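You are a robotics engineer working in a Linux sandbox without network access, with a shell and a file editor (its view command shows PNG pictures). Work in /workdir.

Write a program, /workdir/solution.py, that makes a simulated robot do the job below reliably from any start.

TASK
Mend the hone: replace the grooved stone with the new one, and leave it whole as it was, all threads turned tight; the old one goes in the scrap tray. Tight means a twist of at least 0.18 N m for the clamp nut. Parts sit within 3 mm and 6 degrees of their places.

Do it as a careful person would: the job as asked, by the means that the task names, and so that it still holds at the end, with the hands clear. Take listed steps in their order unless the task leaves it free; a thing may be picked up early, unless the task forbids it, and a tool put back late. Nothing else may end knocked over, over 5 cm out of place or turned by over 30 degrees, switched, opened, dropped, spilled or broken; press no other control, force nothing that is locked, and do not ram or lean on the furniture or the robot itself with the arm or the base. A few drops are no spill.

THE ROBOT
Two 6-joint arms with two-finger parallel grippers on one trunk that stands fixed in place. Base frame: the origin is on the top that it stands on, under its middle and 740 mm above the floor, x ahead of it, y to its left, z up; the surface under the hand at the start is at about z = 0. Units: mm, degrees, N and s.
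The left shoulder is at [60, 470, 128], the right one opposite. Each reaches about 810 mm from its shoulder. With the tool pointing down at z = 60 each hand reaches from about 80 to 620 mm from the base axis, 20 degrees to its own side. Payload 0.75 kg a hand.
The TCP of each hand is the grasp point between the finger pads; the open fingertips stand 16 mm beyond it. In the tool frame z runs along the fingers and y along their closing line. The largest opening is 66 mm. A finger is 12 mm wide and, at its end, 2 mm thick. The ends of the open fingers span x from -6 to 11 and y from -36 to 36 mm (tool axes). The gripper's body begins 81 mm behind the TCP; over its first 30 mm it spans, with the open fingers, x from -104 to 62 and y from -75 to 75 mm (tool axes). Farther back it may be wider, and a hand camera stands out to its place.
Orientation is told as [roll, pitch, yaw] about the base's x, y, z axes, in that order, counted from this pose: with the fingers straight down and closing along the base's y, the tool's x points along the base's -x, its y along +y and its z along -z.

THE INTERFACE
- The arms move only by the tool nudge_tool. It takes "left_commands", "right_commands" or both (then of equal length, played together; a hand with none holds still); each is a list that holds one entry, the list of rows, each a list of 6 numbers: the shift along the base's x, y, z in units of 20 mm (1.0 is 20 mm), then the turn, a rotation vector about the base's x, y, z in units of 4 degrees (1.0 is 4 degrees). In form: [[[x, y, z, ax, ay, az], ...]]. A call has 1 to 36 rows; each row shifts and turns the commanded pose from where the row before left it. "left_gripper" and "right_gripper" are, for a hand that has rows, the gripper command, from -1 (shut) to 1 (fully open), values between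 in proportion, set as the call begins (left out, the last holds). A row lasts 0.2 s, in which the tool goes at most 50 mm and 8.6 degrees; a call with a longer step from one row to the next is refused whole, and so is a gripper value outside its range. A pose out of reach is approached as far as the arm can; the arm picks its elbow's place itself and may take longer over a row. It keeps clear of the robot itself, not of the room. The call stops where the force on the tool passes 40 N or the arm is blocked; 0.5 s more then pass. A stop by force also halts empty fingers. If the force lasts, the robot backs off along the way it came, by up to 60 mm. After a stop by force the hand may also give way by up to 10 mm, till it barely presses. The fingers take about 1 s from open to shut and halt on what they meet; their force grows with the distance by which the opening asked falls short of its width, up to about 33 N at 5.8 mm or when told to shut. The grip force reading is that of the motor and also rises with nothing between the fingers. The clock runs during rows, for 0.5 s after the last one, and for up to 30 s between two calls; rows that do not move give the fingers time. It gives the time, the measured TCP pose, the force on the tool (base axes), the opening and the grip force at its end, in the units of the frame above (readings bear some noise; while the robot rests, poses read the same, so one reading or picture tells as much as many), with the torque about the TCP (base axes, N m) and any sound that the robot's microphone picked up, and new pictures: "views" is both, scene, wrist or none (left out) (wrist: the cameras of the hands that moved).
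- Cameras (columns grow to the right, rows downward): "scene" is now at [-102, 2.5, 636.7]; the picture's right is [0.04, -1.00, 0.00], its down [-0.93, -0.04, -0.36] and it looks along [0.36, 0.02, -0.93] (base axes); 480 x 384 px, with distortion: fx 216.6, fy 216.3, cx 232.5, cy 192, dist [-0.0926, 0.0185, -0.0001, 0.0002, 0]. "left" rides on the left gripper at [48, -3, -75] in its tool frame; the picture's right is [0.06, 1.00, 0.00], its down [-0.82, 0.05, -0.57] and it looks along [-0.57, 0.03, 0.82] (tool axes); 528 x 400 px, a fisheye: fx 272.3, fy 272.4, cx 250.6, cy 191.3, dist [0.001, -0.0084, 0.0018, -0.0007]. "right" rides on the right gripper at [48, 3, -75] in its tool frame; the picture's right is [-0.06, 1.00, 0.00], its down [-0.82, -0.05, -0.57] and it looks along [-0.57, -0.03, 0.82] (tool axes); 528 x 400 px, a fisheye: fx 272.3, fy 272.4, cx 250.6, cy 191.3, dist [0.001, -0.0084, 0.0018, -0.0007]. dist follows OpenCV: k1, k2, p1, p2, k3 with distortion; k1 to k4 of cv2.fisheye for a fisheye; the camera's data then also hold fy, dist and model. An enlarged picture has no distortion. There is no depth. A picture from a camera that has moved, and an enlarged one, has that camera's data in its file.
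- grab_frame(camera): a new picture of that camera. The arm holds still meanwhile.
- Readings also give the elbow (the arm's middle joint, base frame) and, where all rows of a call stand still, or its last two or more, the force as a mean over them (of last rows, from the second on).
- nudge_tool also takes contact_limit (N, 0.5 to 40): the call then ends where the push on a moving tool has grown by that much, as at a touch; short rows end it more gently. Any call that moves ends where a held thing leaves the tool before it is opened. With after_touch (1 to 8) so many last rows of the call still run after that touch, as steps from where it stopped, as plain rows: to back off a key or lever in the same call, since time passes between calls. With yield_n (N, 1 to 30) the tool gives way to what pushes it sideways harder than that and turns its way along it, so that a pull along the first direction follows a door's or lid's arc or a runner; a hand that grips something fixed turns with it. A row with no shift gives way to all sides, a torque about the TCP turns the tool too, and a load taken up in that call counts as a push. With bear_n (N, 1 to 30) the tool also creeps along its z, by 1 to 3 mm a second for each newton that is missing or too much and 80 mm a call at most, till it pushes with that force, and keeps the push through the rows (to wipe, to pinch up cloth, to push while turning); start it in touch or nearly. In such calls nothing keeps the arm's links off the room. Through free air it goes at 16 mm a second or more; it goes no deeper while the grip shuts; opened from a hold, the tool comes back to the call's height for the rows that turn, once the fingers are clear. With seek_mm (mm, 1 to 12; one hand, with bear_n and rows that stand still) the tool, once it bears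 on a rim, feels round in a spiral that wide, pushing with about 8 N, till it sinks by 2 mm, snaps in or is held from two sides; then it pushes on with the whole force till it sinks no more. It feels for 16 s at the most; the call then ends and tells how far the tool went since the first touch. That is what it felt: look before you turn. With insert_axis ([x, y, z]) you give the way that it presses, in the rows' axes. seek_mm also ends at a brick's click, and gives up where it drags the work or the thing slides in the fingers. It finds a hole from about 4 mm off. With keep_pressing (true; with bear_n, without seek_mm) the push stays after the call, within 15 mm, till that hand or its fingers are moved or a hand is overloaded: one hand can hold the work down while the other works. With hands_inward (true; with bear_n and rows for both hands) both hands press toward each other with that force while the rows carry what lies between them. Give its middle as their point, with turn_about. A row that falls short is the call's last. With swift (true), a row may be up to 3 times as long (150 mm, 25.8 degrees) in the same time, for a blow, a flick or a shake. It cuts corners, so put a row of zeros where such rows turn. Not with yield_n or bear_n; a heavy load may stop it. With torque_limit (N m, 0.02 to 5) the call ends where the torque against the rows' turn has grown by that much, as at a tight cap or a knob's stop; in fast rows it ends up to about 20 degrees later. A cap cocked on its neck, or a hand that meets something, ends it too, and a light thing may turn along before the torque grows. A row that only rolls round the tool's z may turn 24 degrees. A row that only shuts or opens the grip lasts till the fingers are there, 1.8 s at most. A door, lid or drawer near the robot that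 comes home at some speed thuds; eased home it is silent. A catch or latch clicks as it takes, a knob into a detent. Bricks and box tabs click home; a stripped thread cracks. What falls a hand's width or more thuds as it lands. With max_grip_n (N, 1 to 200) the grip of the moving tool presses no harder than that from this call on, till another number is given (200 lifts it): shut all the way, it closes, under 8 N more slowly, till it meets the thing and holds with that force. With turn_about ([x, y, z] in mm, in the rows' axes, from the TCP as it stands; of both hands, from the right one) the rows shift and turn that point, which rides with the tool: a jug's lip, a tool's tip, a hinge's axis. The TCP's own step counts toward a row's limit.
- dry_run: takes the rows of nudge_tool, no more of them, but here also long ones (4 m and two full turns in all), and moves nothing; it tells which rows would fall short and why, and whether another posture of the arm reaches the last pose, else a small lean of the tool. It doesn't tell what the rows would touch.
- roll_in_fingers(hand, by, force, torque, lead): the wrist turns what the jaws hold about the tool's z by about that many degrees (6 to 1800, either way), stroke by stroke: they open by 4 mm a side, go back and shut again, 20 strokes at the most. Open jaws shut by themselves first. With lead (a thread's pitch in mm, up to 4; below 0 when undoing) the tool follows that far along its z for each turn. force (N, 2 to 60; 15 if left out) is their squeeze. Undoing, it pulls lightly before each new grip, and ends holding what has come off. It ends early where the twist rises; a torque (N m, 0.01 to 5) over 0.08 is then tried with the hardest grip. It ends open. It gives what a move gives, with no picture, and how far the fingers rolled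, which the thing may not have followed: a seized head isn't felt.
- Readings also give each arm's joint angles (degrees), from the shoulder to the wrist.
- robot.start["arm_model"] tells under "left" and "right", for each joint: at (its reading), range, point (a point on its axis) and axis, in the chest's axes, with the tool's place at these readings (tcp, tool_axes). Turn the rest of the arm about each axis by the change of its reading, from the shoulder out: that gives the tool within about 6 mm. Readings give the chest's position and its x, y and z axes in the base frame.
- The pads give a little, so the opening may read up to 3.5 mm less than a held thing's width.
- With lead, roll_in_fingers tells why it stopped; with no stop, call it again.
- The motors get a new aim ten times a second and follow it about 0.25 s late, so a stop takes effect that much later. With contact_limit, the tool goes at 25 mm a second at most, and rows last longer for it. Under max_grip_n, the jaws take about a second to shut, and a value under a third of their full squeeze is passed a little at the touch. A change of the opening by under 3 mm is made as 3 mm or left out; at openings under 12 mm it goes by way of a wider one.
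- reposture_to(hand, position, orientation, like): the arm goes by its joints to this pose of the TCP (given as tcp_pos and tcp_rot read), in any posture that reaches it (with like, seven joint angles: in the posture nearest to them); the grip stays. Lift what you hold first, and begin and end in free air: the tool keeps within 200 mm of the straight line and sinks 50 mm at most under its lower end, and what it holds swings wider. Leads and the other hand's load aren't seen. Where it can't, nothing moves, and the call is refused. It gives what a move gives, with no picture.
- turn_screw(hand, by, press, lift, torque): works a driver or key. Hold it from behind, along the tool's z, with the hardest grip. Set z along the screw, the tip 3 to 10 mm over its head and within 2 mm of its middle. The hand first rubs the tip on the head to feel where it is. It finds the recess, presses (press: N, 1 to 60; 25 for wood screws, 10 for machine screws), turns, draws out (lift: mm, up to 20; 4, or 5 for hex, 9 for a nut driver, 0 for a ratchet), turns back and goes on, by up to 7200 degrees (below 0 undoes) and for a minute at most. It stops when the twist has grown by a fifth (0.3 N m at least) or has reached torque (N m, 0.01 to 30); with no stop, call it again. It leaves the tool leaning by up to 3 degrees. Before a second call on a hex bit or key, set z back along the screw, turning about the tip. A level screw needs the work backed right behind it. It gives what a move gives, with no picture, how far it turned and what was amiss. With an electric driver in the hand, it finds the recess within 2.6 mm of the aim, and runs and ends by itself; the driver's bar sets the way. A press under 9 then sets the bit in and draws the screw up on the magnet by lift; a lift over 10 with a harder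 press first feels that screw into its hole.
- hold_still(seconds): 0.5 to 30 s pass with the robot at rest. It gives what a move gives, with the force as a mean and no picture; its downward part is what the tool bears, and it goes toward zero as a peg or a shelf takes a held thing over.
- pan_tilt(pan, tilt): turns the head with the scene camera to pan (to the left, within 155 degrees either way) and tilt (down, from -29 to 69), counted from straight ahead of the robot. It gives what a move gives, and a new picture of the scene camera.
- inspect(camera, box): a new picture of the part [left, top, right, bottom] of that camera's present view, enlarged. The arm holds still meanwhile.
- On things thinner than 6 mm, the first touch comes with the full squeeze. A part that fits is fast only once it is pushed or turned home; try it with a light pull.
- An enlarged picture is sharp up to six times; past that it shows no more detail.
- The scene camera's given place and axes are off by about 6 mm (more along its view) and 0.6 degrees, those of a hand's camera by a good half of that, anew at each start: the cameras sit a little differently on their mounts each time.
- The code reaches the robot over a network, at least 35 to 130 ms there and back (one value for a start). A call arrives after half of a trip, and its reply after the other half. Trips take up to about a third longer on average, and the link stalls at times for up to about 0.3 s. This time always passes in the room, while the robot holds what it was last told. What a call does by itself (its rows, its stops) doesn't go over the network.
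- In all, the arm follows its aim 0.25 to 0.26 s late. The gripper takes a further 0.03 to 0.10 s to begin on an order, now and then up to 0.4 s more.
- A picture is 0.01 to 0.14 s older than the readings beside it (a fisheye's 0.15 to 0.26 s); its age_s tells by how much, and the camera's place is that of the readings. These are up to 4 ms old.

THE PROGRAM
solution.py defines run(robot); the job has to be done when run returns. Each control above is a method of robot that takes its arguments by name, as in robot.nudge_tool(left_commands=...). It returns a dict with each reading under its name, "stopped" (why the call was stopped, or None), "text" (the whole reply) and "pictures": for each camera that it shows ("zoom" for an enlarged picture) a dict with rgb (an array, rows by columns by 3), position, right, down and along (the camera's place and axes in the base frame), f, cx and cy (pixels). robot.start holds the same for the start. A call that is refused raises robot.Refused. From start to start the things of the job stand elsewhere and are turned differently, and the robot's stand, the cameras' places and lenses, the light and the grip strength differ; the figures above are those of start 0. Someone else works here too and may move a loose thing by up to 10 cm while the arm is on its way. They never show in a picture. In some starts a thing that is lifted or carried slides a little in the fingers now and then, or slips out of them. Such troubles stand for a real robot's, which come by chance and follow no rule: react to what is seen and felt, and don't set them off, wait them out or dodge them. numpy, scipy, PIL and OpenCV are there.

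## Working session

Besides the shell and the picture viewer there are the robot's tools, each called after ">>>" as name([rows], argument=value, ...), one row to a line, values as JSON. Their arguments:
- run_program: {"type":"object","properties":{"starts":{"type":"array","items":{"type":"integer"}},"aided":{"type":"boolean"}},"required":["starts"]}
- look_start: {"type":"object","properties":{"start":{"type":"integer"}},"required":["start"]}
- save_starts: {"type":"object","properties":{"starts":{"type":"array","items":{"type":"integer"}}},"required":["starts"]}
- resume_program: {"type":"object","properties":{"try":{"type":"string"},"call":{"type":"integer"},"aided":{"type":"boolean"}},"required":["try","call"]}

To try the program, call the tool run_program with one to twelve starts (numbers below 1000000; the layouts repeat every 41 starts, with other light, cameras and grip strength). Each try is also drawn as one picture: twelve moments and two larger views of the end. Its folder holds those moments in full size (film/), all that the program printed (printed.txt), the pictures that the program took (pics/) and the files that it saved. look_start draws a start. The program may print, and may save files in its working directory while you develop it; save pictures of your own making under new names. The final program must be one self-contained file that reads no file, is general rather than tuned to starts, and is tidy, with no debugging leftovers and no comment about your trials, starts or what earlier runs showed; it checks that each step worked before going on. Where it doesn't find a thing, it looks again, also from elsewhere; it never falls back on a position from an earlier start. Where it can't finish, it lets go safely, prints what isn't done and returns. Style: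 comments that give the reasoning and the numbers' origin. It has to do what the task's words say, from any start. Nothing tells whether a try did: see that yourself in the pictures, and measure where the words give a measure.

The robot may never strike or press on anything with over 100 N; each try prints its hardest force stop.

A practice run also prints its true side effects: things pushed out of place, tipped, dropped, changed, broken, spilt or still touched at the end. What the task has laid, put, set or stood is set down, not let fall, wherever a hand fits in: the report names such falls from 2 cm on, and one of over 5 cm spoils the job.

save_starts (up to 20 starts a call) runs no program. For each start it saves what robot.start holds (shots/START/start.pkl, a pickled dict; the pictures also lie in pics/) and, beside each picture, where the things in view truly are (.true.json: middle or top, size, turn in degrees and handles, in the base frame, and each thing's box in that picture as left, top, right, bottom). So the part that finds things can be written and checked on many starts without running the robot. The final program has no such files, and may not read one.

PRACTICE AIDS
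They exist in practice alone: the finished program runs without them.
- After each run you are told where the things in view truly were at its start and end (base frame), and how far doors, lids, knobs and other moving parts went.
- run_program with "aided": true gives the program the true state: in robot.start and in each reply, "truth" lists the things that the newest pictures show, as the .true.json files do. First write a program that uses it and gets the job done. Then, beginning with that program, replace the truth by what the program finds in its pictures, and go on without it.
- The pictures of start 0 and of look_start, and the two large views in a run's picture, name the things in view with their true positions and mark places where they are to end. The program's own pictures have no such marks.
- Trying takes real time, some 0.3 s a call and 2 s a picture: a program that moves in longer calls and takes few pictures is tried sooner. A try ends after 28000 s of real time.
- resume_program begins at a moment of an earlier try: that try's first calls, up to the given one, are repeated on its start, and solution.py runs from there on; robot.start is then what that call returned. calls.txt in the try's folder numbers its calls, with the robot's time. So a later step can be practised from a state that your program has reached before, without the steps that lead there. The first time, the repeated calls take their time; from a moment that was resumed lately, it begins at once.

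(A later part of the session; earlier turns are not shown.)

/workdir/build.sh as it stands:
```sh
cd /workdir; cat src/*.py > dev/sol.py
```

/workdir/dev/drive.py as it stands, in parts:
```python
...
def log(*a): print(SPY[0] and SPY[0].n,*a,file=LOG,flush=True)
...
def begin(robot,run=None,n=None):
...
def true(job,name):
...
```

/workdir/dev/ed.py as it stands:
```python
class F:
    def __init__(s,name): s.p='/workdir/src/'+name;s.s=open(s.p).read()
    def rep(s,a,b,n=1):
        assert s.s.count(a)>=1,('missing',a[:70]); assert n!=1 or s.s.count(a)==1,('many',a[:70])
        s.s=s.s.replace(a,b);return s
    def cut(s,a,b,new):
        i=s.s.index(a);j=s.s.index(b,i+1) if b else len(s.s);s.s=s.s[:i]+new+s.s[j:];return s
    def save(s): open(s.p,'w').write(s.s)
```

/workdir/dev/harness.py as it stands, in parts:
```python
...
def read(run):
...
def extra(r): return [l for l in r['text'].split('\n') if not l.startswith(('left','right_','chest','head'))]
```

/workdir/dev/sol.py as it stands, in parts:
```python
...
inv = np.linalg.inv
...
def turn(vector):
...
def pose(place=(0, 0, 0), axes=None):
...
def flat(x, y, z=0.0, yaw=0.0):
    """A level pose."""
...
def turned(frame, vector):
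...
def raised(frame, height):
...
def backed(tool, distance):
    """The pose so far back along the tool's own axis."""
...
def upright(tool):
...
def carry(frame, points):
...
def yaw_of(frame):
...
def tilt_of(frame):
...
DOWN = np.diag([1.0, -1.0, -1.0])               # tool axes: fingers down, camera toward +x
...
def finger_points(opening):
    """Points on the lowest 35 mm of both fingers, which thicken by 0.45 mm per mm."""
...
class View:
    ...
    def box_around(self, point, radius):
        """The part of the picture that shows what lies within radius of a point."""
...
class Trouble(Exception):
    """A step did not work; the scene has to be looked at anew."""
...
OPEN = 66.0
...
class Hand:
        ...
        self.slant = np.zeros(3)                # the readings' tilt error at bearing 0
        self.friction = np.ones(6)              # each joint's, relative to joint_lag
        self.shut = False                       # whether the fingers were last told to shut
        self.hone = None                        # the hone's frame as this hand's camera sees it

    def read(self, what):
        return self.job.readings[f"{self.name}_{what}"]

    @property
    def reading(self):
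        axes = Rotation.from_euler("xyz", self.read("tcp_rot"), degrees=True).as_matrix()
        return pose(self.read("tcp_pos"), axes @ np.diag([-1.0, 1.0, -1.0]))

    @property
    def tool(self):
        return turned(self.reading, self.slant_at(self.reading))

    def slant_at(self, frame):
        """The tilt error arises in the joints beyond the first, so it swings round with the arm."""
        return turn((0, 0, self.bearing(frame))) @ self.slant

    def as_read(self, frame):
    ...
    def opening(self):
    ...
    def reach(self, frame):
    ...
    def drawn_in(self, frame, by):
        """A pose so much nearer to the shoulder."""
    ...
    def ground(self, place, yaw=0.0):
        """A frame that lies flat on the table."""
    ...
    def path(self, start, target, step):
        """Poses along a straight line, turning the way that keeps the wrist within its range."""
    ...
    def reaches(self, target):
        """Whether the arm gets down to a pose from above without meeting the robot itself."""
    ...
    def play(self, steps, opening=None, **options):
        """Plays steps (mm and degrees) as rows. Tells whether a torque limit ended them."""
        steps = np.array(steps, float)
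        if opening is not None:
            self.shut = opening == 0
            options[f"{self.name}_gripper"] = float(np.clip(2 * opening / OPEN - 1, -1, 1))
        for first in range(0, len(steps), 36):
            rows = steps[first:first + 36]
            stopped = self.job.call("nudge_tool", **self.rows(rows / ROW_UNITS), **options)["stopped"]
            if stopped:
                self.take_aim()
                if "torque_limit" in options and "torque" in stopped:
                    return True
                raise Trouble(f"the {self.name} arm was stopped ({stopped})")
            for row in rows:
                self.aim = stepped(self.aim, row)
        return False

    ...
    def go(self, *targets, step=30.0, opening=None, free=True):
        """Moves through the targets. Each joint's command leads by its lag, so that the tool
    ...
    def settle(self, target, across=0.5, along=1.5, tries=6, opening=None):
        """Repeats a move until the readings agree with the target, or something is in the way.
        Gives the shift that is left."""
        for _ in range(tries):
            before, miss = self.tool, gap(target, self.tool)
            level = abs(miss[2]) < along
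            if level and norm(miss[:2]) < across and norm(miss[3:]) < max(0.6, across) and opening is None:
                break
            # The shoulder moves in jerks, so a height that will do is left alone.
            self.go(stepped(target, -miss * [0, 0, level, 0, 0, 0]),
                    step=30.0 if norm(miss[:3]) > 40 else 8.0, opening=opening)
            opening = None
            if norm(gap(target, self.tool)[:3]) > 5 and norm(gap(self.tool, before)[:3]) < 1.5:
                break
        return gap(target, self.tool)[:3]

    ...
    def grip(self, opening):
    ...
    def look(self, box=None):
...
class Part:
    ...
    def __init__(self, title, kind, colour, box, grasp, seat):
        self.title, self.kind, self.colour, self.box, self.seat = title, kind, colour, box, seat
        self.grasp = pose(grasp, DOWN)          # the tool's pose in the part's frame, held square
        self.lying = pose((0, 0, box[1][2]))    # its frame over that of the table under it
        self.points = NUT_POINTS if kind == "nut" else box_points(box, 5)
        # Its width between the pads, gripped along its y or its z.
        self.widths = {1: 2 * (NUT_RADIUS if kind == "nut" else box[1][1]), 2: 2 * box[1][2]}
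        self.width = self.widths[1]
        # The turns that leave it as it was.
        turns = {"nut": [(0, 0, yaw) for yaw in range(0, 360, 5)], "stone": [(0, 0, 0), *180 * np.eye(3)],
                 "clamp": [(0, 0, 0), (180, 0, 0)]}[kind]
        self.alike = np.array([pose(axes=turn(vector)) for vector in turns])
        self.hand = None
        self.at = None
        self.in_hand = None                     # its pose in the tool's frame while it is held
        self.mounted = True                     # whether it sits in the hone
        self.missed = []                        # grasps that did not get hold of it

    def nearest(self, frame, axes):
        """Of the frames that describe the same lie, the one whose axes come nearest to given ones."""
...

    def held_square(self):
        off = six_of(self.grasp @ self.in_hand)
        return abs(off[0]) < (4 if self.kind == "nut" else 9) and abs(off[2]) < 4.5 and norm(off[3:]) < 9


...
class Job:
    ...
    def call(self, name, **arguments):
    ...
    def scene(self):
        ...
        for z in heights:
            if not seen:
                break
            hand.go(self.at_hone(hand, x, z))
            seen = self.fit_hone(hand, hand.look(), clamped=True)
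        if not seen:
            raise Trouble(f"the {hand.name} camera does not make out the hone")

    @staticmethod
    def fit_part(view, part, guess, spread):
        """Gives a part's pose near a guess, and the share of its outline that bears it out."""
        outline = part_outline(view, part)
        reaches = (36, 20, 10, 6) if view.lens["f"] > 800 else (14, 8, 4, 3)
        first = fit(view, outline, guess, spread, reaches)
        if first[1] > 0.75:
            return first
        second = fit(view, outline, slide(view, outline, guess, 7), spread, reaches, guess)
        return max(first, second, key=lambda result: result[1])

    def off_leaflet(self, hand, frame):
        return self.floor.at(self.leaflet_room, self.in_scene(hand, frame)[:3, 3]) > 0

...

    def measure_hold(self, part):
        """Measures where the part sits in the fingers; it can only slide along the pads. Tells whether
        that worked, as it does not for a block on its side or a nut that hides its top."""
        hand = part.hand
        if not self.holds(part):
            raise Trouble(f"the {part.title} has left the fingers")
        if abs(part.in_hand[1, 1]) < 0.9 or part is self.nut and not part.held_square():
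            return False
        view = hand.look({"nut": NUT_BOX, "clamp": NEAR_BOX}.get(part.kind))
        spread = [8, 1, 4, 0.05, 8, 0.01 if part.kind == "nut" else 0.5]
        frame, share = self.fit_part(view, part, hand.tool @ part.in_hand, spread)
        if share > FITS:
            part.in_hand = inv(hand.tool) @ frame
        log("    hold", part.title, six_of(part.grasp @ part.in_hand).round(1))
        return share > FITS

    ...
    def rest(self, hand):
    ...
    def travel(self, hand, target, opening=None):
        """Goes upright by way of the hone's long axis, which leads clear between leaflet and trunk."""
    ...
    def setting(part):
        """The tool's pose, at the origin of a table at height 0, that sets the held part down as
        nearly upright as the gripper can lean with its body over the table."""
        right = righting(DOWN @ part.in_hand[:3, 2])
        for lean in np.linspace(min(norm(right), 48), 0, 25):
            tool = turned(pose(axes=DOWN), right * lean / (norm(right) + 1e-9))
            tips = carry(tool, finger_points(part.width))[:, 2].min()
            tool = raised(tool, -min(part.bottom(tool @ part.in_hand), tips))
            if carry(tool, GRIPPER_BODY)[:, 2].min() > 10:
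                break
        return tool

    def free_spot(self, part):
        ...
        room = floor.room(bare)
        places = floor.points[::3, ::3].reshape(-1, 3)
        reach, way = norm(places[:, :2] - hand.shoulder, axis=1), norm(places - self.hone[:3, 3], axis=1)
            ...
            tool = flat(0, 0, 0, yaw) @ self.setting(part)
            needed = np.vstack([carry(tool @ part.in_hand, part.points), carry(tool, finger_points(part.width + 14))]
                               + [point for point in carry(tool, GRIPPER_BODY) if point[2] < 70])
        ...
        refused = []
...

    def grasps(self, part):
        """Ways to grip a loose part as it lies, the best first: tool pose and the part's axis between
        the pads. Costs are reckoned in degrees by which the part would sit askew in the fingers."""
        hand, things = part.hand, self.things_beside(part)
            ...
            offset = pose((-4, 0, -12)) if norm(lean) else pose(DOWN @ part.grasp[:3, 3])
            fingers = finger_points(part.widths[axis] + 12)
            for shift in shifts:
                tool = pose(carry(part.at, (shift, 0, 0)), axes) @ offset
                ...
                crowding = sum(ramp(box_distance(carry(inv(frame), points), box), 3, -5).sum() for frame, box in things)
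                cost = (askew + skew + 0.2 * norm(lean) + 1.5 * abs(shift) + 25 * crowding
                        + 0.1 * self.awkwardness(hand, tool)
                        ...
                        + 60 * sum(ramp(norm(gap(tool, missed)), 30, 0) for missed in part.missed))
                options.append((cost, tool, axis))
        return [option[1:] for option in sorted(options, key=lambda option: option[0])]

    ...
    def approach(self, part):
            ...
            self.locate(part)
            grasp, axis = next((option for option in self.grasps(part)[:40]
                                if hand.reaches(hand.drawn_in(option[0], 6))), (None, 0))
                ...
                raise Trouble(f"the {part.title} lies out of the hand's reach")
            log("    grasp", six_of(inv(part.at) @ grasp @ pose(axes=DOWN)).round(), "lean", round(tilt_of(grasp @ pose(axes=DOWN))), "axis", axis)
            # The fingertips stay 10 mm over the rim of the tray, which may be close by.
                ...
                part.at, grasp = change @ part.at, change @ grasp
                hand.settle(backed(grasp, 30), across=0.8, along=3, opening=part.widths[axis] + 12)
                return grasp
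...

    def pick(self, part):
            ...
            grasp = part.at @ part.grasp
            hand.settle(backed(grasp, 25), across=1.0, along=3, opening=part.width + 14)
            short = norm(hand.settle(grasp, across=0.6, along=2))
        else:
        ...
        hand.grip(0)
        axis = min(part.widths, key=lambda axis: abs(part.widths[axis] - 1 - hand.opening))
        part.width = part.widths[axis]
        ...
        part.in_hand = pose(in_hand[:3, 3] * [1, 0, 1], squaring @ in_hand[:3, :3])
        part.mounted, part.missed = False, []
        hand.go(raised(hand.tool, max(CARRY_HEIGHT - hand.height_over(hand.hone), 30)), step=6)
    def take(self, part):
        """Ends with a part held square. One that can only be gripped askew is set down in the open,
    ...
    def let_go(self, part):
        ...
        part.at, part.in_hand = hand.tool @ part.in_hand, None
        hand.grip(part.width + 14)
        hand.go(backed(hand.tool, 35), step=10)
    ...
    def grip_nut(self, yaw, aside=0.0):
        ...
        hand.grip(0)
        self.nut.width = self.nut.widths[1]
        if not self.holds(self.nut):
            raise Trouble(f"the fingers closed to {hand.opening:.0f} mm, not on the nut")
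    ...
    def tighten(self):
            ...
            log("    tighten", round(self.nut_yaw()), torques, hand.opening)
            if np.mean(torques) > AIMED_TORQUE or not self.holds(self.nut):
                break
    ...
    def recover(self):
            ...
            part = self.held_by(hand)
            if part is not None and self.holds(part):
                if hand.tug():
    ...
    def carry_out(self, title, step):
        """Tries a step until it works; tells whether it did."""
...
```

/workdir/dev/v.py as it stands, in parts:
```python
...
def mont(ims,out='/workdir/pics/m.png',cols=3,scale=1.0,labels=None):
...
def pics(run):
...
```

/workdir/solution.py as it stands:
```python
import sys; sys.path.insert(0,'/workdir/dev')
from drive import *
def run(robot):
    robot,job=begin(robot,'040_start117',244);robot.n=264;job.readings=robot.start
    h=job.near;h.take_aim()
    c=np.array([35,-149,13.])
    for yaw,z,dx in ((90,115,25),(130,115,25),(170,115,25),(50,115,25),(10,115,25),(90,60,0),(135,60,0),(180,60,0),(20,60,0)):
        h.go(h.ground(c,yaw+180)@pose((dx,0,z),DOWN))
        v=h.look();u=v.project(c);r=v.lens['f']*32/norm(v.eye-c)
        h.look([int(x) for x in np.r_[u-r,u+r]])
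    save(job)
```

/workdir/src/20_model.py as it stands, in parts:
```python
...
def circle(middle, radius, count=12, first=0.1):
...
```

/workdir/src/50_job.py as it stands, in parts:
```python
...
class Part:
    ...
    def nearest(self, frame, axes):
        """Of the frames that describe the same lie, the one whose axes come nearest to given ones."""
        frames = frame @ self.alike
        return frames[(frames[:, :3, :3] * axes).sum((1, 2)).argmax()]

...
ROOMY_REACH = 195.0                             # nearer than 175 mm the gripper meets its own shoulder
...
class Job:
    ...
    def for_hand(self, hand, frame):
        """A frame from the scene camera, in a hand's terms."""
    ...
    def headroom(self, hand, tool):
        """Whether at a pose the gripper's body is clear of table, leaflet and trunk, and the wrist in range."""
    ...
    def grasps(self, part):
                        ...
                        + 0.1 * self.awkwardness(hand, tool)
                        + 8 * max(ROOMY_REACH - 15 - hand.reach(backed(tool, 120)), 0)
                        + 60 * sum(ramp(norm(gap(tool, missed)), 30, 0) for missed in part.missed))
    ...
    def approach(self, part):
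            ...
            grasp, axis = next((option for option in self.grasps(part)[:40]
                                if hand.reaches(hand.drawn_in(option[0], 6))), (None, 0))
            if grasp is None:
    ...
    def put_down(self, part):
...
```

```bash
cd /workdir/dev && python3 - <<'EOF'
from ed import F
f=F('50_job.py')
f.rep('''        """Of the frames that describe the same lie, the one whose axes come nearest to given ones."""
        frames = frame @ self.alike
        return frames[(frames[:, :3, :3] * axes).sum((1, 2)).argmax()]''','''        """Of the frames that describe the same lie, the one whose axes, z above all, come nearest to given ones."""
        frames = frame @ self.alike
        return frames[(frames[:, :3, :3] * axes * [1, 1, 3]).sum((1, 2)).argmax()]''')
f.save()
EOF
sh ../build.sh; printf "import sys; sys.path.insert(0,'/workdir/dev')\nfrom drive import *\ndef run(robot): whole(robot)\n" > ../solution.py
```

```text
(no output)
```

>>> run_program(starts=[0,27], aided=true)

```text
start 0: the program ran to its end; ended at 772 s after 513 calls; force stops 0; side effects: none; picture: runs/042_start0/film.png
truly, at the start (base frame, mm): new stone middle [109.0, 317.0, 13.0], turned 39.0 degrees; stone clamp middle [95.0, -51.0, 45.0], turned -90.0 degrees; clamp nut middle [95.0, -59.0, 59.0], turned -90.0 degrees; grooved stone middle [95.0, 25.0, 25.0], turned -90.0 degrees; tray top [12.0, -238.0, 4.0], turned -98.0 degrees; honing leaflet middle [316.0, -89.0, 133.0], turned -90.0 degrees; scrap tray middle [12.0, -238.0, 13.0], turned -98.0 degrees
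truly, at the end (base frame, mm): new stone middle [96.0, 24.0, 25.0], turned 90.0 degrees; stone clamp middle [95.0, -51.0, 45.0], turned -90.0 degrees; clamp nut middle [95.0, -59.0, 59.0], turned 31.0 degrees; grooved stone middle [16.0, -235.0, 17.0], turned -98.0 degrees; tray top [12.0, -237.0, 4.0], turned -98.0 degrees; middling rawhide disc middle [155.0, -700.0, 7.0], turned -90.0 degrees; honing leaflet middle [316.0, -89.0, 133.0], turned -90.0 degrees; scrap tray middle [12.0, -237.0, 13.0], turned -98.0 degrees; wide brass plate middle [65.0, -700.0, 4.0], turned -90.0 degrees
lay the new stone in: the fingers closed to 39 mm, not on the new stone 209

start 27: the program ran to its end; ended at 567 s after 467 calls; force stops 0; side effects: hn new is still touched; picture: runs/042_start27/film.png
truly, at the start (base frame, mm): new stone middle [147.0, -336.0, 13.0], turned -31.0 degrees; stone clamp middle [105.0, 51.0, 45.0], turned 90.0 degrees; clamp nut middle [105.0, 59.0, 59.0], turned 90.0 degrees; grooved stone middle [105.0, -25.0, 25.0], turned 90.0 degrees; tray top [60.0, 236.0, 4.0], turned 58.0 degrees; scrap tray middle [60.0, 236.0, 13.0], turned 58.0 degrees; largest rawhide disc middle [385.0, 430.0, 7.0], turned 101.0 degrees
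truly, at the end (base frame, mm): new stone middle [145.0, -336.0, 14.0], turned -37.0 degrees; stone clamp middle [184.0, 190.0, 7.0], turned 135.0 degrees; clamp nut middle [232.0, -7.0, 7.0], turned 106.0 degrees; grooved stone middle [62.0, 235.0, 17.0], turned 60.0 degrees; tray top [60.0, 236.0, 4.0], turned 58.0 degrees; largest rawhide disc middle [385.0, 430.0, 7.0], turned 101.0 degrees; scrap tray middle [60.0, 236.0, 13.0], turned 58.0 degrees; steel spacer middle [225.0, 700.0, 4.0], turned 90.0 degrees; wide brass plate middle [135.0, 700.0, 4.0], turned 90.0 degrees; middling rawhide disc middle [45.0, 700.0, 7.0], turned 90.0 degrees; honing leaflet middle [-191.0, 1.0, 133.0], turned 93.0 degrees
/workdir/dev/sol.py:618: RuntimeWarning: overflow encountered in multiply
  return cv2.distanceTransform(mask.astype(np.uint8), cv2.DIST_L2, 5) * self.CELL
lay the new stone in: the fingers closed to 41 mm, not on the new stone 218
lay the new stone in: the fingers closed to 39 mm, not on the new stone 247
lay the new stone in: the fingers do not get down beside the new stone 279
lay the new stone in: the fingers closed to 41 mm, not on the new stone 309
lay the new stone in: the fingers do not get down beside the new stone 342
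lay the new stone in: the fingers closed to 38 mm, not on the new stone 386
lay the new stone in: the fingers do not get down beside the new stone 424
lay the new stone in: the fingers closed to 39 mm, not on the new stone 464
GAVE UP lay the new stone in
```

```bash
cd /workdir/dev && grep -v "fit 0\.\|fit 1\.\|stroke\|tighten\|rise" ../runs/042_start0/log.txt | cut -c1-150 | head -70; python3 calls.py 042_start0 194 210 left | cut -c1-200
```

```text
7     search red solid 0.84 [102. -60.] -90
7     search solid table 0.92 [  22. -236.] 84
7     search orange table 0.89 [114. 316.] 36
10     search red solid 0.79 [ 99. -63.] -90
20     search red solid 0.94 [ 90. -54.] -90
24 == state 24 t 44.0 0 find the things
30     hold nut [-0.9 -0.1  0.5  0.   0.7 -0. ]
40     hold nut [-0.4 -0.1  0.6 -0.   0.7  0. ]
46     hold nut [-0.4 -0.1  0.3  0.   0.6 -0. ]
53     hold nut [-0.8 -0.1  1.   0.   0.8 -0. ]
61     hold nut [-0.2 -0.1 -0.1  0.   0.6 -0. ]
67     hold nut [-1.  -0.1 -0.3  0.   0.8 -0. ]
73     hold nut [-0.5 -0.1 -0.5  0.   0.7 -0. ]
78     hold nut [-1.  -0.1 -0.6 -0.   0.8 -0. ]
84     hold nut [-0.5 -0.1 -0.8  0.   0.7  0. ]
96     hold nut [-0.4 -0.1 -0.9  0.   0.6 -0. ]
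103     hold nut [-0.2 -0.1 -1.1 -0.   0.6  0. ]
112     hold nut [-0.4 -0.1  0.9  0.   0.  -0. ]
114     hold nut [-0.4 -0.1  0.9 -0.   0.   0. ]
117     hold nut [-0.3 -0.1  1.  -0.  -0.1  0. ]
119     spot [ 160. -170.   18.] lean 0 twist 17 0
121     hold nut [-0.3 -0.1  0.9 -0.  -0.4  0. ]
130     put at -1.0
132 == state 132 t 194.9 1 take the nut off
141     hold clamp [ 0.3 -0.   0.6  0.   0.1 -0.2]
143     spot [ 160. -260.   18.] lean 0 twist -21 0
145     hold clamp [-0.  -0.1  0.2  0.   0.3 -0.2]
154     put at -1.2
156 == state 156 t 233.4 2 take the clamp off
164     hold grooved stone [-0.5  0.   0.5  0.  -0.2 -0. ]
165     search solid table 0.92 [  20. -237.] 84
167     hold grooved stone [ 0.2  0.   0.6  0.   0.3 -0. ]
183     put at -1.0
187     search solid table 0.92 [  21. -238.] 84
187     search brown not brown 0.89 [  21. -232.] 84
187     in tray 0.89 [[-54.   0.  15.]
 [ 66.   0.  15.]]
187 == state 187 t 290.5 3 scrap the grooved stone
190     search orange table 0.90 [107. 320.] 30
190     found new stone [-378.8   -2.    12.6    1.    -0.4  128.8]
196     grasp [-5. -3. 11. 10. -6. 15.] lean 12 axis 1
199     near [-1.6 -1.3 -0.4  0.3  1.   0.2]
215     search orange table 0.88 [109. 316.] 36
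215     found new stone [-377.2   -0.2   13.     0.     0.   134.4]
220     grasp [-10.   0.   7.  -0. -36.   0.] lean 36 axis 1
223     near [-0.6 -4.2  0.2  0.5 -0.5  0.7]
235     hold new stone [ 1.7 -0.1 -0.8  0.  36.4  0.1]
237     spot [ 25. 190.  20.] lean 36 twist -66 0
239     hold new stone [ 1.7 -0.1 -0.9  0.  36.5  0.1]
252     put at 1.8
256     search orange table 0.98 [ 22. 200.] 15
256     found new stone [-251.5  -82.2   13.     0.    -0.   107.7]
257     grasp [-3.  0. 11. -0.  0.  0.] lean 0 axis 1
260     near [ 0.  -1.9 -0.8  0.3 -0.  -0. ]
273     hold new stone [ 0.   0.1  0.7 -0.  -0.1  0.2]
280     hold new stone [ 0.2  0.1  0.9  0.  -0.1  0.2]
285     hold new stone [ 0.4  0.2  1.1  0.  -1.2  0.4]
287     off new stone [-0.46 -0.06  0.85 -0.06 -0.87  0.24]
291     seen new stone [-0.4  -0.12  1.81  0.05 -0.63  0.28]
291 == state 291 t 443.4 4 lay the new stone in
294     search red table 0.91 [ 152. -258.] -135
294     found clamp [202.1  47.1   7.   -0.   -0.  -46.8]
295     grasp [-3. -0. 12.  0.  0. -0.] lean 0 axis 1
298     near [ 0.   0.6 -1.3  0.3 -0.4 -0.2]
314     hold clamp [ 1.  -0.1 -0.1 -0.   0.4 -0. ]
318     hold clamp [ 1.6 -0.   0.4 -0.   0.5 -0.1]
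322     hold clamp [ 1.1 -0.1  0.2 -0.   0.1 -0. ]
329     hold clamp [ 1.6 -0.1  0.7  0.  -1.8 -0.1]
332     off clamp [ 0.57  0.21  1.07  0.18  0.03 -0.12]
336     seen clamp [ 0.18  0.09  0.71  0.16 -1.05 -0.17]
194 dry_run None
195 dry_run None
196 dry_run None
197 nudge 303.9 [110.9, 306.5, 72.6] [-8.4, 8.5, -129.3] F [0.7, 0.2, 0.4] w 65.9 11 [-35.8  11.  -44.   12.1   1.8  15. ] 
198 nudge 305.9 [110.3, 310.1, 55.6] [-8.4, 8.2, -130.0] F [-0.8, -0.4, -0.1] w 65.9 7 [ -0.1   3.7 -17.3  -0.1  -0.   -0.2] 
199 grab_frame left
200 nudge 307.4 [111.1, 310.0, 55.0] [-8.9, 7.7, -129.4] F [-0.4, -0.4, -0.3] w 47.9 4 [ 0.4 -1.1 -0.  -0.3  0.9  0.4] 
201 nudge 309.0 [110.9, 309.6, 49.5] [-8.7, 7.5, -129.4] F [-0.5, -0.1, -0.7] w 47.9 5 [-0.2  0.3 -5.7 -0.1  0.  -0.1] 
202 nudge 310.4 [111.0, 309.7, 45.7] [-8.8, 7.6, -129.4] F [0.4, -0.3, -1.1] w 47.9 4 [-0.1  0.7 -3.7  0.  -0.   0. ] 
203 nudge 311.7 [110.5, 310.7, 42.7] [-8.6, 7.4, -129.4] F [-0.7, 0.1, 0.2] w 47.9 4 [-0.1  0.7 -3.7  0.   0.   0. ] 
204 nudge 313.3 [110.4, 312.3, 38.5] [-8.8, 7.5, -129.5] F [-0.1, -0.1, -0.6] w 47.9 5 [-0.1  0.7 -3.7  0.   0.   0. ] 
205 nudge 314.7 [110.7, 312.8, 34.5] [-8.9, 7.5, -129.6] F [-0.7, 1.8, 0.1] w 47.9 4 [-0.1  0.7 -3.7  0.   0.   0. ] 
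206 nudge 316.1 [110.4, 313.7, 30.9] [-8.7, 7.3, -129.6] F [-0.2, 0.5, -0.3] w 47.9 4 [-0.1  0.7 -3.7  0.   0.   0. ] 
207 nudge 317.5 [110.4, 313.7, 27.2] [-8.9, 7.4, -129.5] F [-0.4, 1.3, -0.7] w 47.9 4 [-0.1  0.7 -3.7  0.  -0.   0. ] 
208 nudge 318.9 [110.2, 314.5, 23.2] [-8.9, 7.4, -129.6] F [-0.7, 0.5, 0.1] w 47.9 4 [-0.1  0.7 -3.7  0.   0.   0. ] 
209 nudge 320.3 [110.1, 314.0, 23.6] [-8.8, 7.4, -130.9] F [-1.4, 1.1, 3.2] w 39.2 1 [0. 0. 0. 0. 0. 0.] 
210 repos 321.1 [110.0, 314.0, 23.7] [-8.8, 7.4, -131.0] F [-1.2, -1.0, 6.6] w 39.2 1 [0 0 0 0 0 0] 
```

```bash
cd /workdir/dev && awk '$1>185 && $1<280' ../runs/042_start27/log.txt | cut -c1-150 | head -40; python3 calls.py 042_start27 204 219 right | cut -c1-200
```

```text
189     search solid table 0.90 [ 70. 238.] 60
189     search brown not brown 0.86 [ 68. 235.] 60
189     in tray 0.86 [[-63.  -0.  15.]
189 == state 189 t 289.5 3 scrap the grooved stone
191     search orange table 0.97 [ 143. -341.] -30
191     fit 0.64 [-4.   1.3 -0.  -0.   0.  -2.9]
191     fit 0.64 [ 0.6  0.9  1.9 -0.1 -1.6 -2.9]
191     fit 1.00 [-1.5  0.6 -2.5  2.7 -0.6 -2.5]
191     fit 0.99 [ -3.9   2.8 -12.9   3.2   9.4   3.2]
191     fit 0.99 [-1.7  0.6 -2.5  2.7 -0.4  3.5]
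191     fit 0.98 [ -8.2   5.6 -22.2   3.5  19.2   2.9]
191     fit 0.87 [ -5.6  -8.7  -3.2 -16.5  -2.3  -0.2]
191     fit 1.00 [ -6.9   4.2 -14.5   2.7  -0.5  -2.5]
191     fit 0.98 [-10.8   5.9 -23.8   3.2   9.3   3.2]
191     fit 1.00 [ -7.4   3.6 -14.4   2.8  -0.5   3.5]
191     found new stone [-394.8  -43.    10.5    2.7    0.9   58.6]
204     grasp [  4.  -4.  13.   1. -33. 177.] lean 24 axis 1
207     fit 1.00 [ 2.5 -2.5 -1.6 -1.9  0.2 -0.8]
207     near [ 2.5 -2.5 -1.6 -1.9  0.2 -0.8]
224     search orange table 0.98 [ 137. -333.] 147
224     fit 0.48 [-3.2 -1.3 -0.   0.   0.   1.7]
224     fit 0.47 [ 0.3 -1.5  1.5 -0.1 -1.2  1.8]
224     fit 0.92 [  5.5   3.1 -14.8   6.9 -10.2  -1.5]
224     fit 0.93 [ 2.6  0.4 -3.4  1.5  0.1 -2.1]
224     fit 0.94 [ 2.5  1.5 -4.3  5.6  0.   3.9]
224     fit 0.91 [ 10.2   4.8 -23.5   5.1 -20.1  -1.3]
224     fit 0.83 [ 16.7 -28.9  -6.2 -15.   -5.   20.1]
224     fit 0.91 [ 12.6   4.5 -24.    4.8  -8.9  -1.4]
224     fit 0.98 [  8.9   3.  -14.8   4.2   1.1  -1.7]
224     fit 0.93 [  8.2   3.4 -15.4   1.5   0.2   3.9]
224     found new stone [-391.2  -42.7   10.2    3.2    3.2   59.3]
234     grasp [-4. -4. 12. 20. -1.  0.] lean 24 axis 1
237     fit 1.00 [-1.5  1.1 -1.4 -2.5 -1.  -1.4]
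237     near [-1.5  1.1 -1.4 -2.5 -1.  -1.4]
253     search orange table 0.98 [ 136. -333.] 147
253     fit 0.59 [-3.5 -0.1 -0.   0.   0.   0.8]
253     fit 0.59 [ 0.  -0.3  1.5 -0.1 -1.2  0.9]
253     fit 1.00 [  5.8   2.8 -15.7   2.5 -11.7  -2.4]
253     fit 0.99 [ 2.8  1.5 -5.6  2.2 -2.  -2.7]
253     fit 0.99 [ 2.5  1.5 -5.6  2.3 -1.9  3.3]
204 dry_run None
205 nudge 304.6 [150.2, -315.3, 72.9] [22.5, -3.0, 147.4] F [-1.2, -0.9, 0.3] w 66.0 36 [  7.8 -20.3 -47.7 -15.5   1.7 178.4] 
206 nudge 306.6 [146.0, -320.1, 56.8] [22.7, -3.0, 147.4] F [-0.1, -0.2, -0.6] w 66.0 7 [ -4.2  -5.4 -16.3  -0.2   0.2   0.1] 
207 grab_frame right
208 nudge 308.0 [144.8, -319.1, 56.8] [20.8, -3.0, 146.9] F [0.8, 2.5, 1.1] w 48.1 4 [-2.   1.3 -0.   1.4 -1.  -0.9] 
209 nudge 309.4 [144.1, -318.9, 56.9] [20.9, -2.9, 146.7] F [0.1, 0.0, 0.0] w 48.1 4 [-0.4  0.   0.  -0.1  0.  -0.1] 
210 nudge 310.9 [143.4, -320.4, 50.2] [21.1, -2.9, 146.7] F [-0.5, 0.4, -0.1] w 48.1 5 [-0.8 -1.2 -6.4 -0.   0.   0. ] 
211 nudge 312.3 [142.7, -321.5, 47.2] [21.1, -2.9, 146.7] F [-2.0, -1.5, -0.2] w 48.1 4 [-0.7 -1.1 -3.5 -0.   0.   0. ] 
212 nudge 313.6 [141.7, -323.1, 43.2] [21.2, -2.9, 146.6] F [-1.5, -0.9, -0.5] w 48.1 4 [-0.7 -1.1 -3.5 -0.   0.   0. ] 
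213 nudge 315.0 [140.6, -324.5, 39.7] [20.9, -2.9, 146.6] F [-1.5, -1.4, 0.0] w 48.1 4 [-0.7 -1.1 -3.5 -0.   0.   0. ] 
214 nudge 316.4 [139.8, -325.4, 36.7] [21.1, -2.9, 146.6] F [-1.2, -0.4, 1.0] w 48.1 4 [-0.7 -1.2 -3.5 -0.   0.   0. ] 
215 nudge 317.7 [139.5, -326.4, 32.7] [21.2, -2.9, 146.6] F [0.6, 0.2, -0.3] w 48.1 4 [-0.7 -1.2 -3.5 -0.   0.   0. ] 
216 nudge 319.1 [137.7, -327.8, 29.1] [21.2, -2.9, 146.6] F [1.7, 1.2, -1.6] w 48.1 4 [-0.7 -1.1 -3.5 -0.   0.   0. ] 
217 nudge 320.5 [137.6, -328.6, 26.5] [21.0, -3.0, 146.7] F [-0.4, -0.8, 0.2] w 48.1 4 [-0.7 -1.1 -3.5 -0.   0.   0. ] 
218 nudge 321.9 [137.6, -328.5, 26.8] [21.0, -2.9, 146.7] F [0.4, -1.5, 5.6] w 40.9 1 [0. 0. 0. 0. 0. 0.] 
219 repos 322.7 [137.6, -328.5, 26.9] [21.0, -2.9, 146.7] F [-0.7, 1.1, 7.0] w 40.9 1 [0 0 0 0 0 0] 
```

```bash
cd /workdir/dev && cat > /tmp/e4.py <<'EOF'
import sys,re; sys.path.insert(0,'/workdir/dev')
from ed import F
f=F('50_job.py')
f.rep('''        self.width = self.widths[1]
''','')
f.rep('''    def held_square(self):''','''    def gripped_along(self):
        """The axis whose width the opening tells, if any; the pads give by up to 3.5 mm."""
        return next((axis for axis, width in self.widths.items() if -4 < self.hand.opening - width < 0.8), None)

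    def held_square(self):''')
f.cut('''    def measure_hold(self''','''        view = hand.look({"nut"''','''    def measure_hold(self, part):
        """Measures where the part sits in the fingers. Tells whether that worked, as it does not for a
        block held by its edges or on its side, or a nut that hides its top."""
        hand, axis = part.hand, part.gripped_along()
        self.check_hold(part)
        if axis is not None:
            # The pads centre a part and lie flat on it; it can only slide and pitch along them.
            normal = part.in_hand[:3, axis] * np.sign(part.in_hand[1, axis])
            squaring = Rotation.align_vectors([(0, 1, 0)], [normal])[0].as_matrix()
            part.in_hand = pose(part.in_hand[:3, 3] * [1, 0, 1], squaring @ part.in_hand[:3, :3])
        if axis != 1 or part is self.nut and tilt_of(part.grasp @ part.in_hand) > 15:
            return False
''')
f.cut('''    @staticmethod
    def holds(part):''','''    def grasps(''','''    @staticmethod
    def check_hold(part):
        if not part.hand.laden:
            raise Trouble(f"the {part.title} has left the fingers")

''')
f.rep('''carry(tool, finger_points(part.width))''','''carry(tool, finger_points(part.hand.opening))''')
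f.rep('''finger_points(part.width + 14)''','''finger_points(hand.opening + 15)''')
f.rep('askew + skew + 0.2','askew + 3 * skew + 0.2')
f.rep('''            fingers = finger_points(part.widths[axis] + 12)
''','''            opening = part.widths[axis] + 12 + skew / 3
            fingers = finger_points(opening)
''')
f.rep('options.append((cost, tool, axis))','options.append((cost, tool, opening))')
f.rep('''the best first: tool pose and the part's axis between
        the pads. Costs''','''the best first: the tool's pose and its opening.
        Costs''')
f.rep('grasp, axis = next(','grasp, opening = next(')
f.rep('"axis", axis)','"opening", round(opening))')
f.rep('opening=part.widths[axis] + 12)','opening=opening)')
f.rep('opening=part.width + 14)','opening=part.widths[1] + 14)')
f.cut('''        axis = min(part.widths''','''        part.mounted, part.missed =''','''        if not any(-4 < hand.opening - width < 8 for width in part.widths.values()):
            raise Trouble(f"the fingers closed to {hand.opening:.0f} mm, not on the {part.title}")
        part.in_hand = part.nearest(inv(hand.tool) @ part.at, DOWN)
''')
f.rep('hand.grip(part.width + 14)','hand.grip(hand.opening + 15)')
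f.rep('''        if not self.holds(part):
            raise Trouble(f"the {part.title} has left the fingers")
        if abs(height)''','''        self.check_hold(part)
        if abs(height)''')
f.rep('''        self.nut.width = self.nut.widths[1]
        if not self.holds(self.nut):''','''        if self.nut.gripped_along() != 1:''')
f.rep('or not self.holds(self.nut):','or self.nut.gripped_along() != 1:')
f.rep('if part is not None and self.holds(part):','if part is not None and hand.laden:')
f.save()
f=F('40_hand.py')
f.rep('''    @property
    def joints(self):''','''    @property
    def laden(self):
        return self.shut and self.opening > 6

    @property
    def joints(self):''')
f.rep('''np.clip(2 * opening / OPEN - 1, -1, 1)''','''np.clip(2 * opening / OPEN - 1, -1, 1)''')
f.save()
f=F('35_search.py')
f.rep('return cv2.distanceTransform(mask.astype(np.uint8), cv2.DIST_L2, 5) * self.CELL','return np.minimum(cv2.distanceTransform(mask.astype(np.uint8), cv2.DIST_L2, 5), 200) * self.CELL')
f.save()
EOF
python3 /tmp/e4.py; sh ../build.sh; grep -n "\.width\b\|holds(" sol.py; python3 calls.py 042_start27 266 280 right | cut -c1-170; awk '$1>253 && $1<280' ../runs/042_start27/log.txt | grep -v fit
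cat > ../solution.py <<'EOF'
import sys; sys.path.insert(0,'/workdir/dev')
from drive import *
def run(robot):
    robot,job=begin(robot,'042_start27',189);job.readings=robot.start
    print(job.carry_out('stone',job.mount_stone))
    job.rest(job.far);job.take(job.clamp)
    h=job.near
    job.travel(h,flat(200,150,200,90)@pose(axes=DOWN))
    for v in ((0,0,0),(0,60,0),(0,110,0)):
        t=turned(flat(200,150,260,90)@pose(axes=DOWN),v)
        try: job.call('reposture_to',hand=h.name,position=t[:3,3].tolist(),orientation=Rotation.from_matrix(t[:3,:3]@np.diag([-1.,1,-1])).as_euler('xyz',degrees=True).tolist())
        except Trouble as e: print(e)
        s=job.scene();robot.inspect(camera='scene',box=s.box_around(h.tool[:3,3],70))
EOF
```

```text
266 dry_run None
267 dry_run None
268 nudge 374.6 [111.6, -306.9, 58.1] [0.4, 32.5, 132.4] F [0.2, -2.1, 0.2] w 65.8 16 [-75.4  16.1 -62.8 -27.9 -21.4 -14.6] 
269 nudge 376.6 [118.6, -313.6, 44.8] [0.3, 32.7, 132.6] F [-0.3, 0.3, -0.7] w 65.8 7 [  7.4  -7.  -13.9   0.   -0.3   0.2] 
270 grab_frame right
271 nudge 378.4 [118.4, -325.1, 44.2] [-0.9, 34.6, 130.6] F [0.5, -0.1, -0.2] w 47.6 6 [ -0.7 -11.3  -0.2  -0.8  -1.7  -1.1] 
272 nudge 380.0 [118.7, -326.6, 38.6] [-0.8, 34.6, 131.0] F [0.0, 0.1, -0.5] w 47.6 5 [ 1.4 -1.6 -5.8  0.1  0.1  0.1] 
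273 nudge 381.5 [120.4, -327.2, 36.2] [-1.0, 34.3, 131.1] F [-0.6, 0.3, 0.8] w 47.6 5 [ 1.6 -1.7 -3.   0.  -0.  -0. ] 
274 nudge 383.1 [121.9, -330.3, 32.9] [-0.8, 34.4, 131.1] F [0.2, -1.7, 0.7] w 47.6 5 [ 1.6 -1.7 -3.   0.  -0.  -0. ] 
275 nudge 384.7 [123.5, -331.5, 29.7] [-0.7, 34.3, 131.2] F [-0.4, 0.1, -0.9] w 47.6 5 [ 1.6 -1.7 -3.   0.  -0.  -0. ] 
276 nudge 386.2 [125.5, -332.9, 27.1] [-0.8, 34.3, 131.2] F [-1.1, -2.0, 0.9] w 47.6 5 [ 1.6 -1.7 -3.   0.  -0.  -0. ] 
277 nudge 387.8 [126.8, -334.4, 23.2] [-1.2, 34.3, 130.7] F [-0.2, -0.2, -0.6] w 47.6 5 [ 1.6 -1.7 -3.   0.  -0.  -0. ] 
278 nudge 388.5 [127.2, -333.6, 23.0] [-1.3, 34.1, 130.7] F [-0.7, 0.5, 0.3] w 47.6 4 [ 1.6 -1.7 -3.   0.  -0.  -0. ] ["right hand out of reach, approached as far as the 
279 nudge 389.9 [127.2, -333.7, 23.0] [-1.3, 34.2, 130.7] F [0.1, 0.0, 0.0] w 47.6 4 [-1.8  3.3  2.   0.3  0.1  0.1] 
280 repos 390.7 [127.2, -333.8, 22.8] [-1.2, 34.2, 130.7] F [-0.5, 0.0, 1.9] w 47.6 1 [0 0 0 0 0 0] 
267     grasp [ 10.  -2.   7.  53.  -3. 156.] lean 36 axis 1
270     near [-5.1  9.8 -0.8 -0.3  1.8 -1.1]
```

>>> resume_program(try="042_start27", call=189, aided=true)

```text
start 27: the program ran to its end; ended at 500 s after 170 calls; force stops 0; side effects: hn clamp is still touched; picture: runs/043_start27/film.png
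truly, at the start (base frame, mm): new stone middle [147.0, -336.0, 13.0], turned -31.0 degrees; stone clamp middle [105.0, 51.0, 45.0], turned 90.0 degrees; clamp nut middle [105.0, 59.0, 59.0], turned 90.0 degrees; grooved stone middle [105.0, -25.0, 25.0], turned 90.0 degrees; tray top [60.0, 236.0, 4.0], turned 58.0 degrees; scrap tray middle [60.0, 236.0, 13.0], turned 58.0 degrees; largest rawhide disc middle [385.0, 430.0, 7.0], turned 101.0 degrees
truly, at the end (base frame, mm): new stone middle [104.0, -26.0, 25.0], turned -90.0 degrees; stone clamp middle [190.0, 153.0, 249.0], turned 91.0 degrees; clamp nut middle [232.0, -7.0, 7.0], turned 106.0 degrees; grooved stone middle [62.0, 235.0, 17.0], turned 60.0 degrees; tray top [60.0, 236.0, 4.0], turned 58.0 degrees; scrap tray middle [60.0, 236.0, 13.0], turned 58.0 degrees; largest rawhide disc middle [385.0, 430.0, 7.0], turned 101.0 degrees; honing leaflet middle [-191.0, 1.0, 133.0], turned 93.0 degrees
stone: the fingers do not get down beside the new stone 236
True
reposture_to was refused (it found no way there; nothing moved)
```

```bash
cd /workdir/dev && grep -v "fit 0\.\|fit 1\.\|search" ../runs/043_start27/log.txt | cut -c1-150; python3 calls.py 043_start27 222 237 right 189| cut -c1-220; python3 - <<'EOF'
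import v
P=[p for p in v.pics('043_start27') if p[1]=='scene' and p[2]['f']>300]
v.mont([p[2]['rgb'] for p in P[-3:]],scale=0.9)
EOF
```

```text
191     found new stone [-394.5  -42.6   10.2    2.1    1.1   58.7]
223     grasp [ 10.  -2.   7.  51.  -4. 157.] lean 36 opening 53
226     near [-3.5  6.8 -3.7 -0.1  0.3 -1. ]
241     found new stone [-389.9  -42.5    8.9    1.4    1.8   58.9]
257     grasp [  7.  -3.  11.  25. -23. 176.] lean 24 opening 53
260     near [-1.9  5.9 -1.3 -0.7 -1.  -1.2]
273     spot [ 235. -125.   25.] lean 22 twist -2 0
286     put at 3.0
290     found new stone [-193.1 -120.5   13.     0.    -0.   151.6]
291     grasp [-3. -0. 11.  0.  0. -0.] lean 0 opening 48
294     near [-1.6  0.7 -1.6 -0.2 -0.3 -0.5]
307     hold new stone [-1.5 -0.1  0.4  0.  -0.3 -0.4]
312     hold new stone [-2.1 -0.   0.3  0.  -0.3 -0.5]
324     hold new stone [-1.5  0.   0.8  0.  -1.4 -0.4]
326     off new stone [ 0.59 -0.21  0.01  0.2  -0.31 -0.36]
330     seen new stone [-0.19 -0.46  0.07  0.04 -0.41 -0.08]
333     found clamp [128.5 -79.7   7.    0.   -0.   45.2]
334     grasp [-3. -0. 12.  0.  0. -0.] lean 0 opening 48
337     near [ 2.8 -0.6  0.9 -0.1 -0.7 -0.2]
349     hold clamp [ 0.1 -0.1  1.1  0.   0.6  0.1]
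222 dry_run None
223 dry_run None
224 nudge 304.9 [111.5, -308.8, 60.3] [0.2, 32.4, 132.5] F [-0.1, -0.6, 0.3] w 66.0 35 [-32.2 -14.1 -59.5 -21.5 -33.  162.1] 
225 nudge 306.8 [119.1, -316.0, 46.8] [0.1, 32.6, 132.8] F [0.2, -1.4, 0.5] w 66.0 7 [  7.8  -7.2 -13.7  -0.1  -0.3   0.2] 
226 grab_frame right
227 nudge 308.7 [119.1, -324.0, 42.2] [-0.2, 33.0, 131.4] F [-0.6, -0.6, -0.9] w 52.9 6 [ 0.3 -8.3 -5.1 -0.1 -0.4 -1. ] 
228 nudge 310.3 [121.2, -326.4, 39.1] [-0.1, 33.0, 131.5] F [-0.2, -0.9, -0.6] w 52.9 5 [ 1.7 -1.8 -3.1  0.  -0.   0.1] 
229 nudge 311.6 [123.0, -327.6, 36.4] [-0.1, 33.0, 131.9] F [-0.1, -1.9, -0.9] w 52.9 4 [ 1.5 -1.6 -3.1  0.  -0.  -0. ] 
230 nudge 313.0 [124.7, -329.4, 33.0] [-0.3, 33.1, 131.5] F [-0.9, 3.0, -1.0] w 52.9 4 [ 1.5 -1.6 -3.1  0.  -0.  -0. ] 
231 nudge 314.3 [125.5, -331.2, 29.7] [-0.1, 33.0, 131.7] F [0.2, -0.5, 0.2] w 52.9 4 [ 1.5 -1.6 -3.1  0.  -0.  -0. ] 
232 nudge 315.7 [126.8, -332.4, 26.7] [-0.3, 33.2, 131.7] F [0.3, 0.4, -1.4] w 52.9 4 [ 1.5 -1.6 -3.1  0.  -0.  -0. ] 
233 nudge 317.1 [128.5, -333.6, 24.5] [-0.5, 32.9, 131.6] F [0.5, -0.3, 0.5] w 52.9 4 [ 1.5 -1.6 -3.1  0.  -0.  -0. ] 
234 nudge 318.6 [129.7, -334.6, 22.4] [-0.4, 33.0, 131.7] F [-0.1, 0.6, -0.9] w 52.9 5 [ 1.5 -1.6 -3.1  0.  -0.  -0. ] 
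235 nudge 320.2 [129.5, -333.6, 22.0] [-0.5, 32.8, 131.7] F [0.7, 0.3, -0.9] w 52.9 5 [ 1.5 -1.6 -3.1  0.  -0.  -0. ] 
236 nudge 321.5 [128.7, -331.4, 24.9] [-0.6, 32.9, 131.9] F [0.5, 0.2, -2.5] w 52.9 4 [-1.9  4.   4.1  0.1  0.2  0.3] 
237 repos 322.3 [128.6, -331.5, 24.7] [-0.5, 33.0, 132.0] F [-0.2, 0.4, 1.2] w 52.9 1 [0 0 0 0 0 0] 
```

View /workdir/pics/m.png

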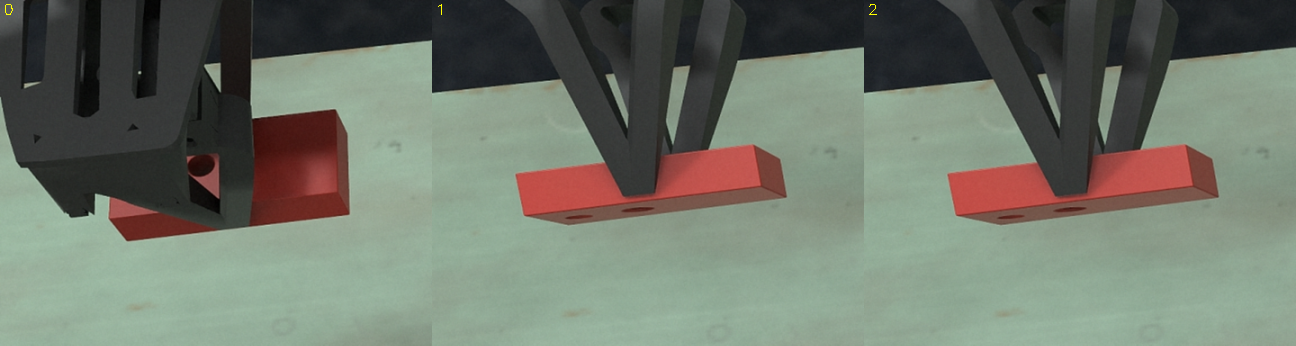

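```bash
cd /workdir/dev && python3 - <<'EOF'
from harness import *
R=[x for x in read('043_start27') if x[0]!='note']
for i in list(range(3,35,4))+[34,45,46]:
    n,k,r=R[i]
    print(i+189,n,r['text'][:420].replace('\n',' | ') if n=='dry_run' else extra(r))
EOF
```

```text
192 dry_run right hand would fall short: row 26 (row 26: the arm would meet the robot's body; short by 33.0 mm and 0.0 degrees; no clear posture reaches the last pose from here; it does with the tool turned by [-13.0, 8.0, 1.0] degrees about the base axes)
196 dry_run right hand would fall short: row 24 (row 24: the arm would meet the robot's body; short by 26.0 mm and 0.0 degrees; no clear posture reaches the last pose from here; it does with the tool turned by [-15.0, 1.0, 1.0] degrees about the base axes)
200 dry_run right hand would fall short: row 3 (row 3: the arm would meet the robot's body; short by 13.0 mm and 0.0 degrees; no clear posture reaches the last pose from here; it does with the tool turned by [-13.0, 7.0, -4.0] degrees about the base axes)
204 dry_run right hand would fall short: row 4 (row 4: the arm would meet the robot's body; short by 39.0 mm and 0.0 degrees; no clear posture reaches the last pose from here; it does with the tool turned by [-28.0, 9.0, 6.0] degrees about the base axes)
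208 dry_run right hand would fall short: row 3 (row 3: the arm would meet the robot's body; short by 45.0 mm and 0.0 degrees; no clear posture reaches the last pose from here; it does with the tool turned by [-25.0, 16.0, 6.0] degrees about the base axes)
212 dry_run right hand would fall short: row 5 (row 5: the arm would meet the robot's body; short by 38.0 mm and 0.0 degrees; no clear posture reaches the last pose from here; it does with the tool turned by [-20.0, 22.0, 2.0] degrees about the base axes)
216 dry_run right hand would fall short: row 26 (row 26: the arm would meet the robot's body; short by 28.0 mm and 0.0 degrees; no clear posture reaches the last pose from here; it does with the tool turned by [-13.0, -4.0, -6.0] degrees about the base axes)
220 dry_run right hand would fall short: row 3 (row 3: the arm would meet the robot's body; short by 31.0 mm and 0.0 degrees; no clear posture reaches the last pose from here; it does with the tool turned by [-11.0, 7.0, -8.0] degrees about the base axes)
223 dry_run every row is in reach
234 nudge_tool ['t: 318.6', "right joints allow a turn about the tool's z of: [200.0, -150.0]"]
235 nudge_tool ['t: 320.2', "right joints allow a turn about the tool's z of: [200.0, -150.0]"]
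```

```bash
cd /workdir/dev && python3 - <<'EOF'
from ed import F
f=F('50_job.py')
f.rep('8 * max(ROOMY_REACH - 15 - hand.reach(backed(tool, 120)), 0)','8 * max(ROOMY_REACH - 9 - hand.reach(backed(tool, 85)), 0)')
f.rep('hand.drawn_in(option[0], 6)','hand.drawn_in(option[0], 9)')
f.save()
EOF
sh ../build.sh; cat >> drive.py <<'EOF'

NAMES={'nut':'clamp nut','clamp':'stone clamp','old':'grooved stone','new':'new stone'}
def drops(job,names,seed,leans=(0,20,40)):
    """Lets parts fall at random places and has them taken up again."""
    rng=np.random.default_rng(seed);robot=job.robot
    for name in names:
        part=getattr(job,name);hand=part.hand
        job.rest(job.far if hand is job.near else job.near)
        if not job.carry_out('take',lambda:job.take(part)): print('GAVE UP');save(job,'gave up');return
        for _ in range(200):
            where=rng.choice(['hone','hone','tray','table']) if hand is job.near else rng.choice(['hone','hone','hone','table'])
            if where=='hone': p=carry(hand.hone,(rng.uniform(-170,50),rng.uniform(-45,45),0))
            elif where=='tray': p=carry(job.for_hand(hand,job.tray),(rng.uniform(-95,95),rng.uniform(-60,60),0))
            else: p=carry(hand.hone,(rng.uniform(80,250) if hand is job.near else rng.uniform(-300,-200),rng.uniform(-60,60),0))
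            t=hand.ground(p,yaw_of(hand.tool)+rng.uniform(-40,40))@pose((0,0,105 if name in('nut','clamp') else 115),DOWN)
            lean=rng.choice(leans);t=t@pose(axes=turn(lean*circle((0,0,0),1,1,rng.uniform(0,7))[0][0]))
            if job.headroom(hand,t) and hand.reach(t)>200 and hand.reaches(t): break
        job.travel(hand,t);part.at,part.in_hand=hand.tool@part.in_hand,None
        hand.grip(OPEN);job.call('hold_still',seconds=2)
        n=robot.n;save(job,f'dropped {name}')
        hand.go(raised(upright(hand.tool),30));job.rest(hand)
        t=robot.true(NAMES[name]);log('TRUE',t and (carry(inv(job.hone),t['centre']).round(),t['yaw'],t.get('tilt',0)))
        n0=robot.n;ok=job.carry_out('take',lambda:job.take(part))
        hand.look();t2=robot.true(NAMES[name],False)
        print(n,name,where,'fell',t and (t['centre'],t.get('tilt',0)),'ok' if ok else 'FAILED',robot.n-n0,'calls, tilt',t2 and t2.get('tilt',0))
        if not ok: return
        if not job.carry_out('down',lambda:(job.take(part),job.put_down(part))): return
EOF
cat > ../solution.py <<'EOF'
import sys; sys.path.insert(0,'/workdir/dev')
from drive import *
def run(robot):
    robot,job=begin(robot,'042_start0',156);job.readings=robot.start
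    drops(job,['nut']*8,1)
EOF
```

```text
(no output)
```

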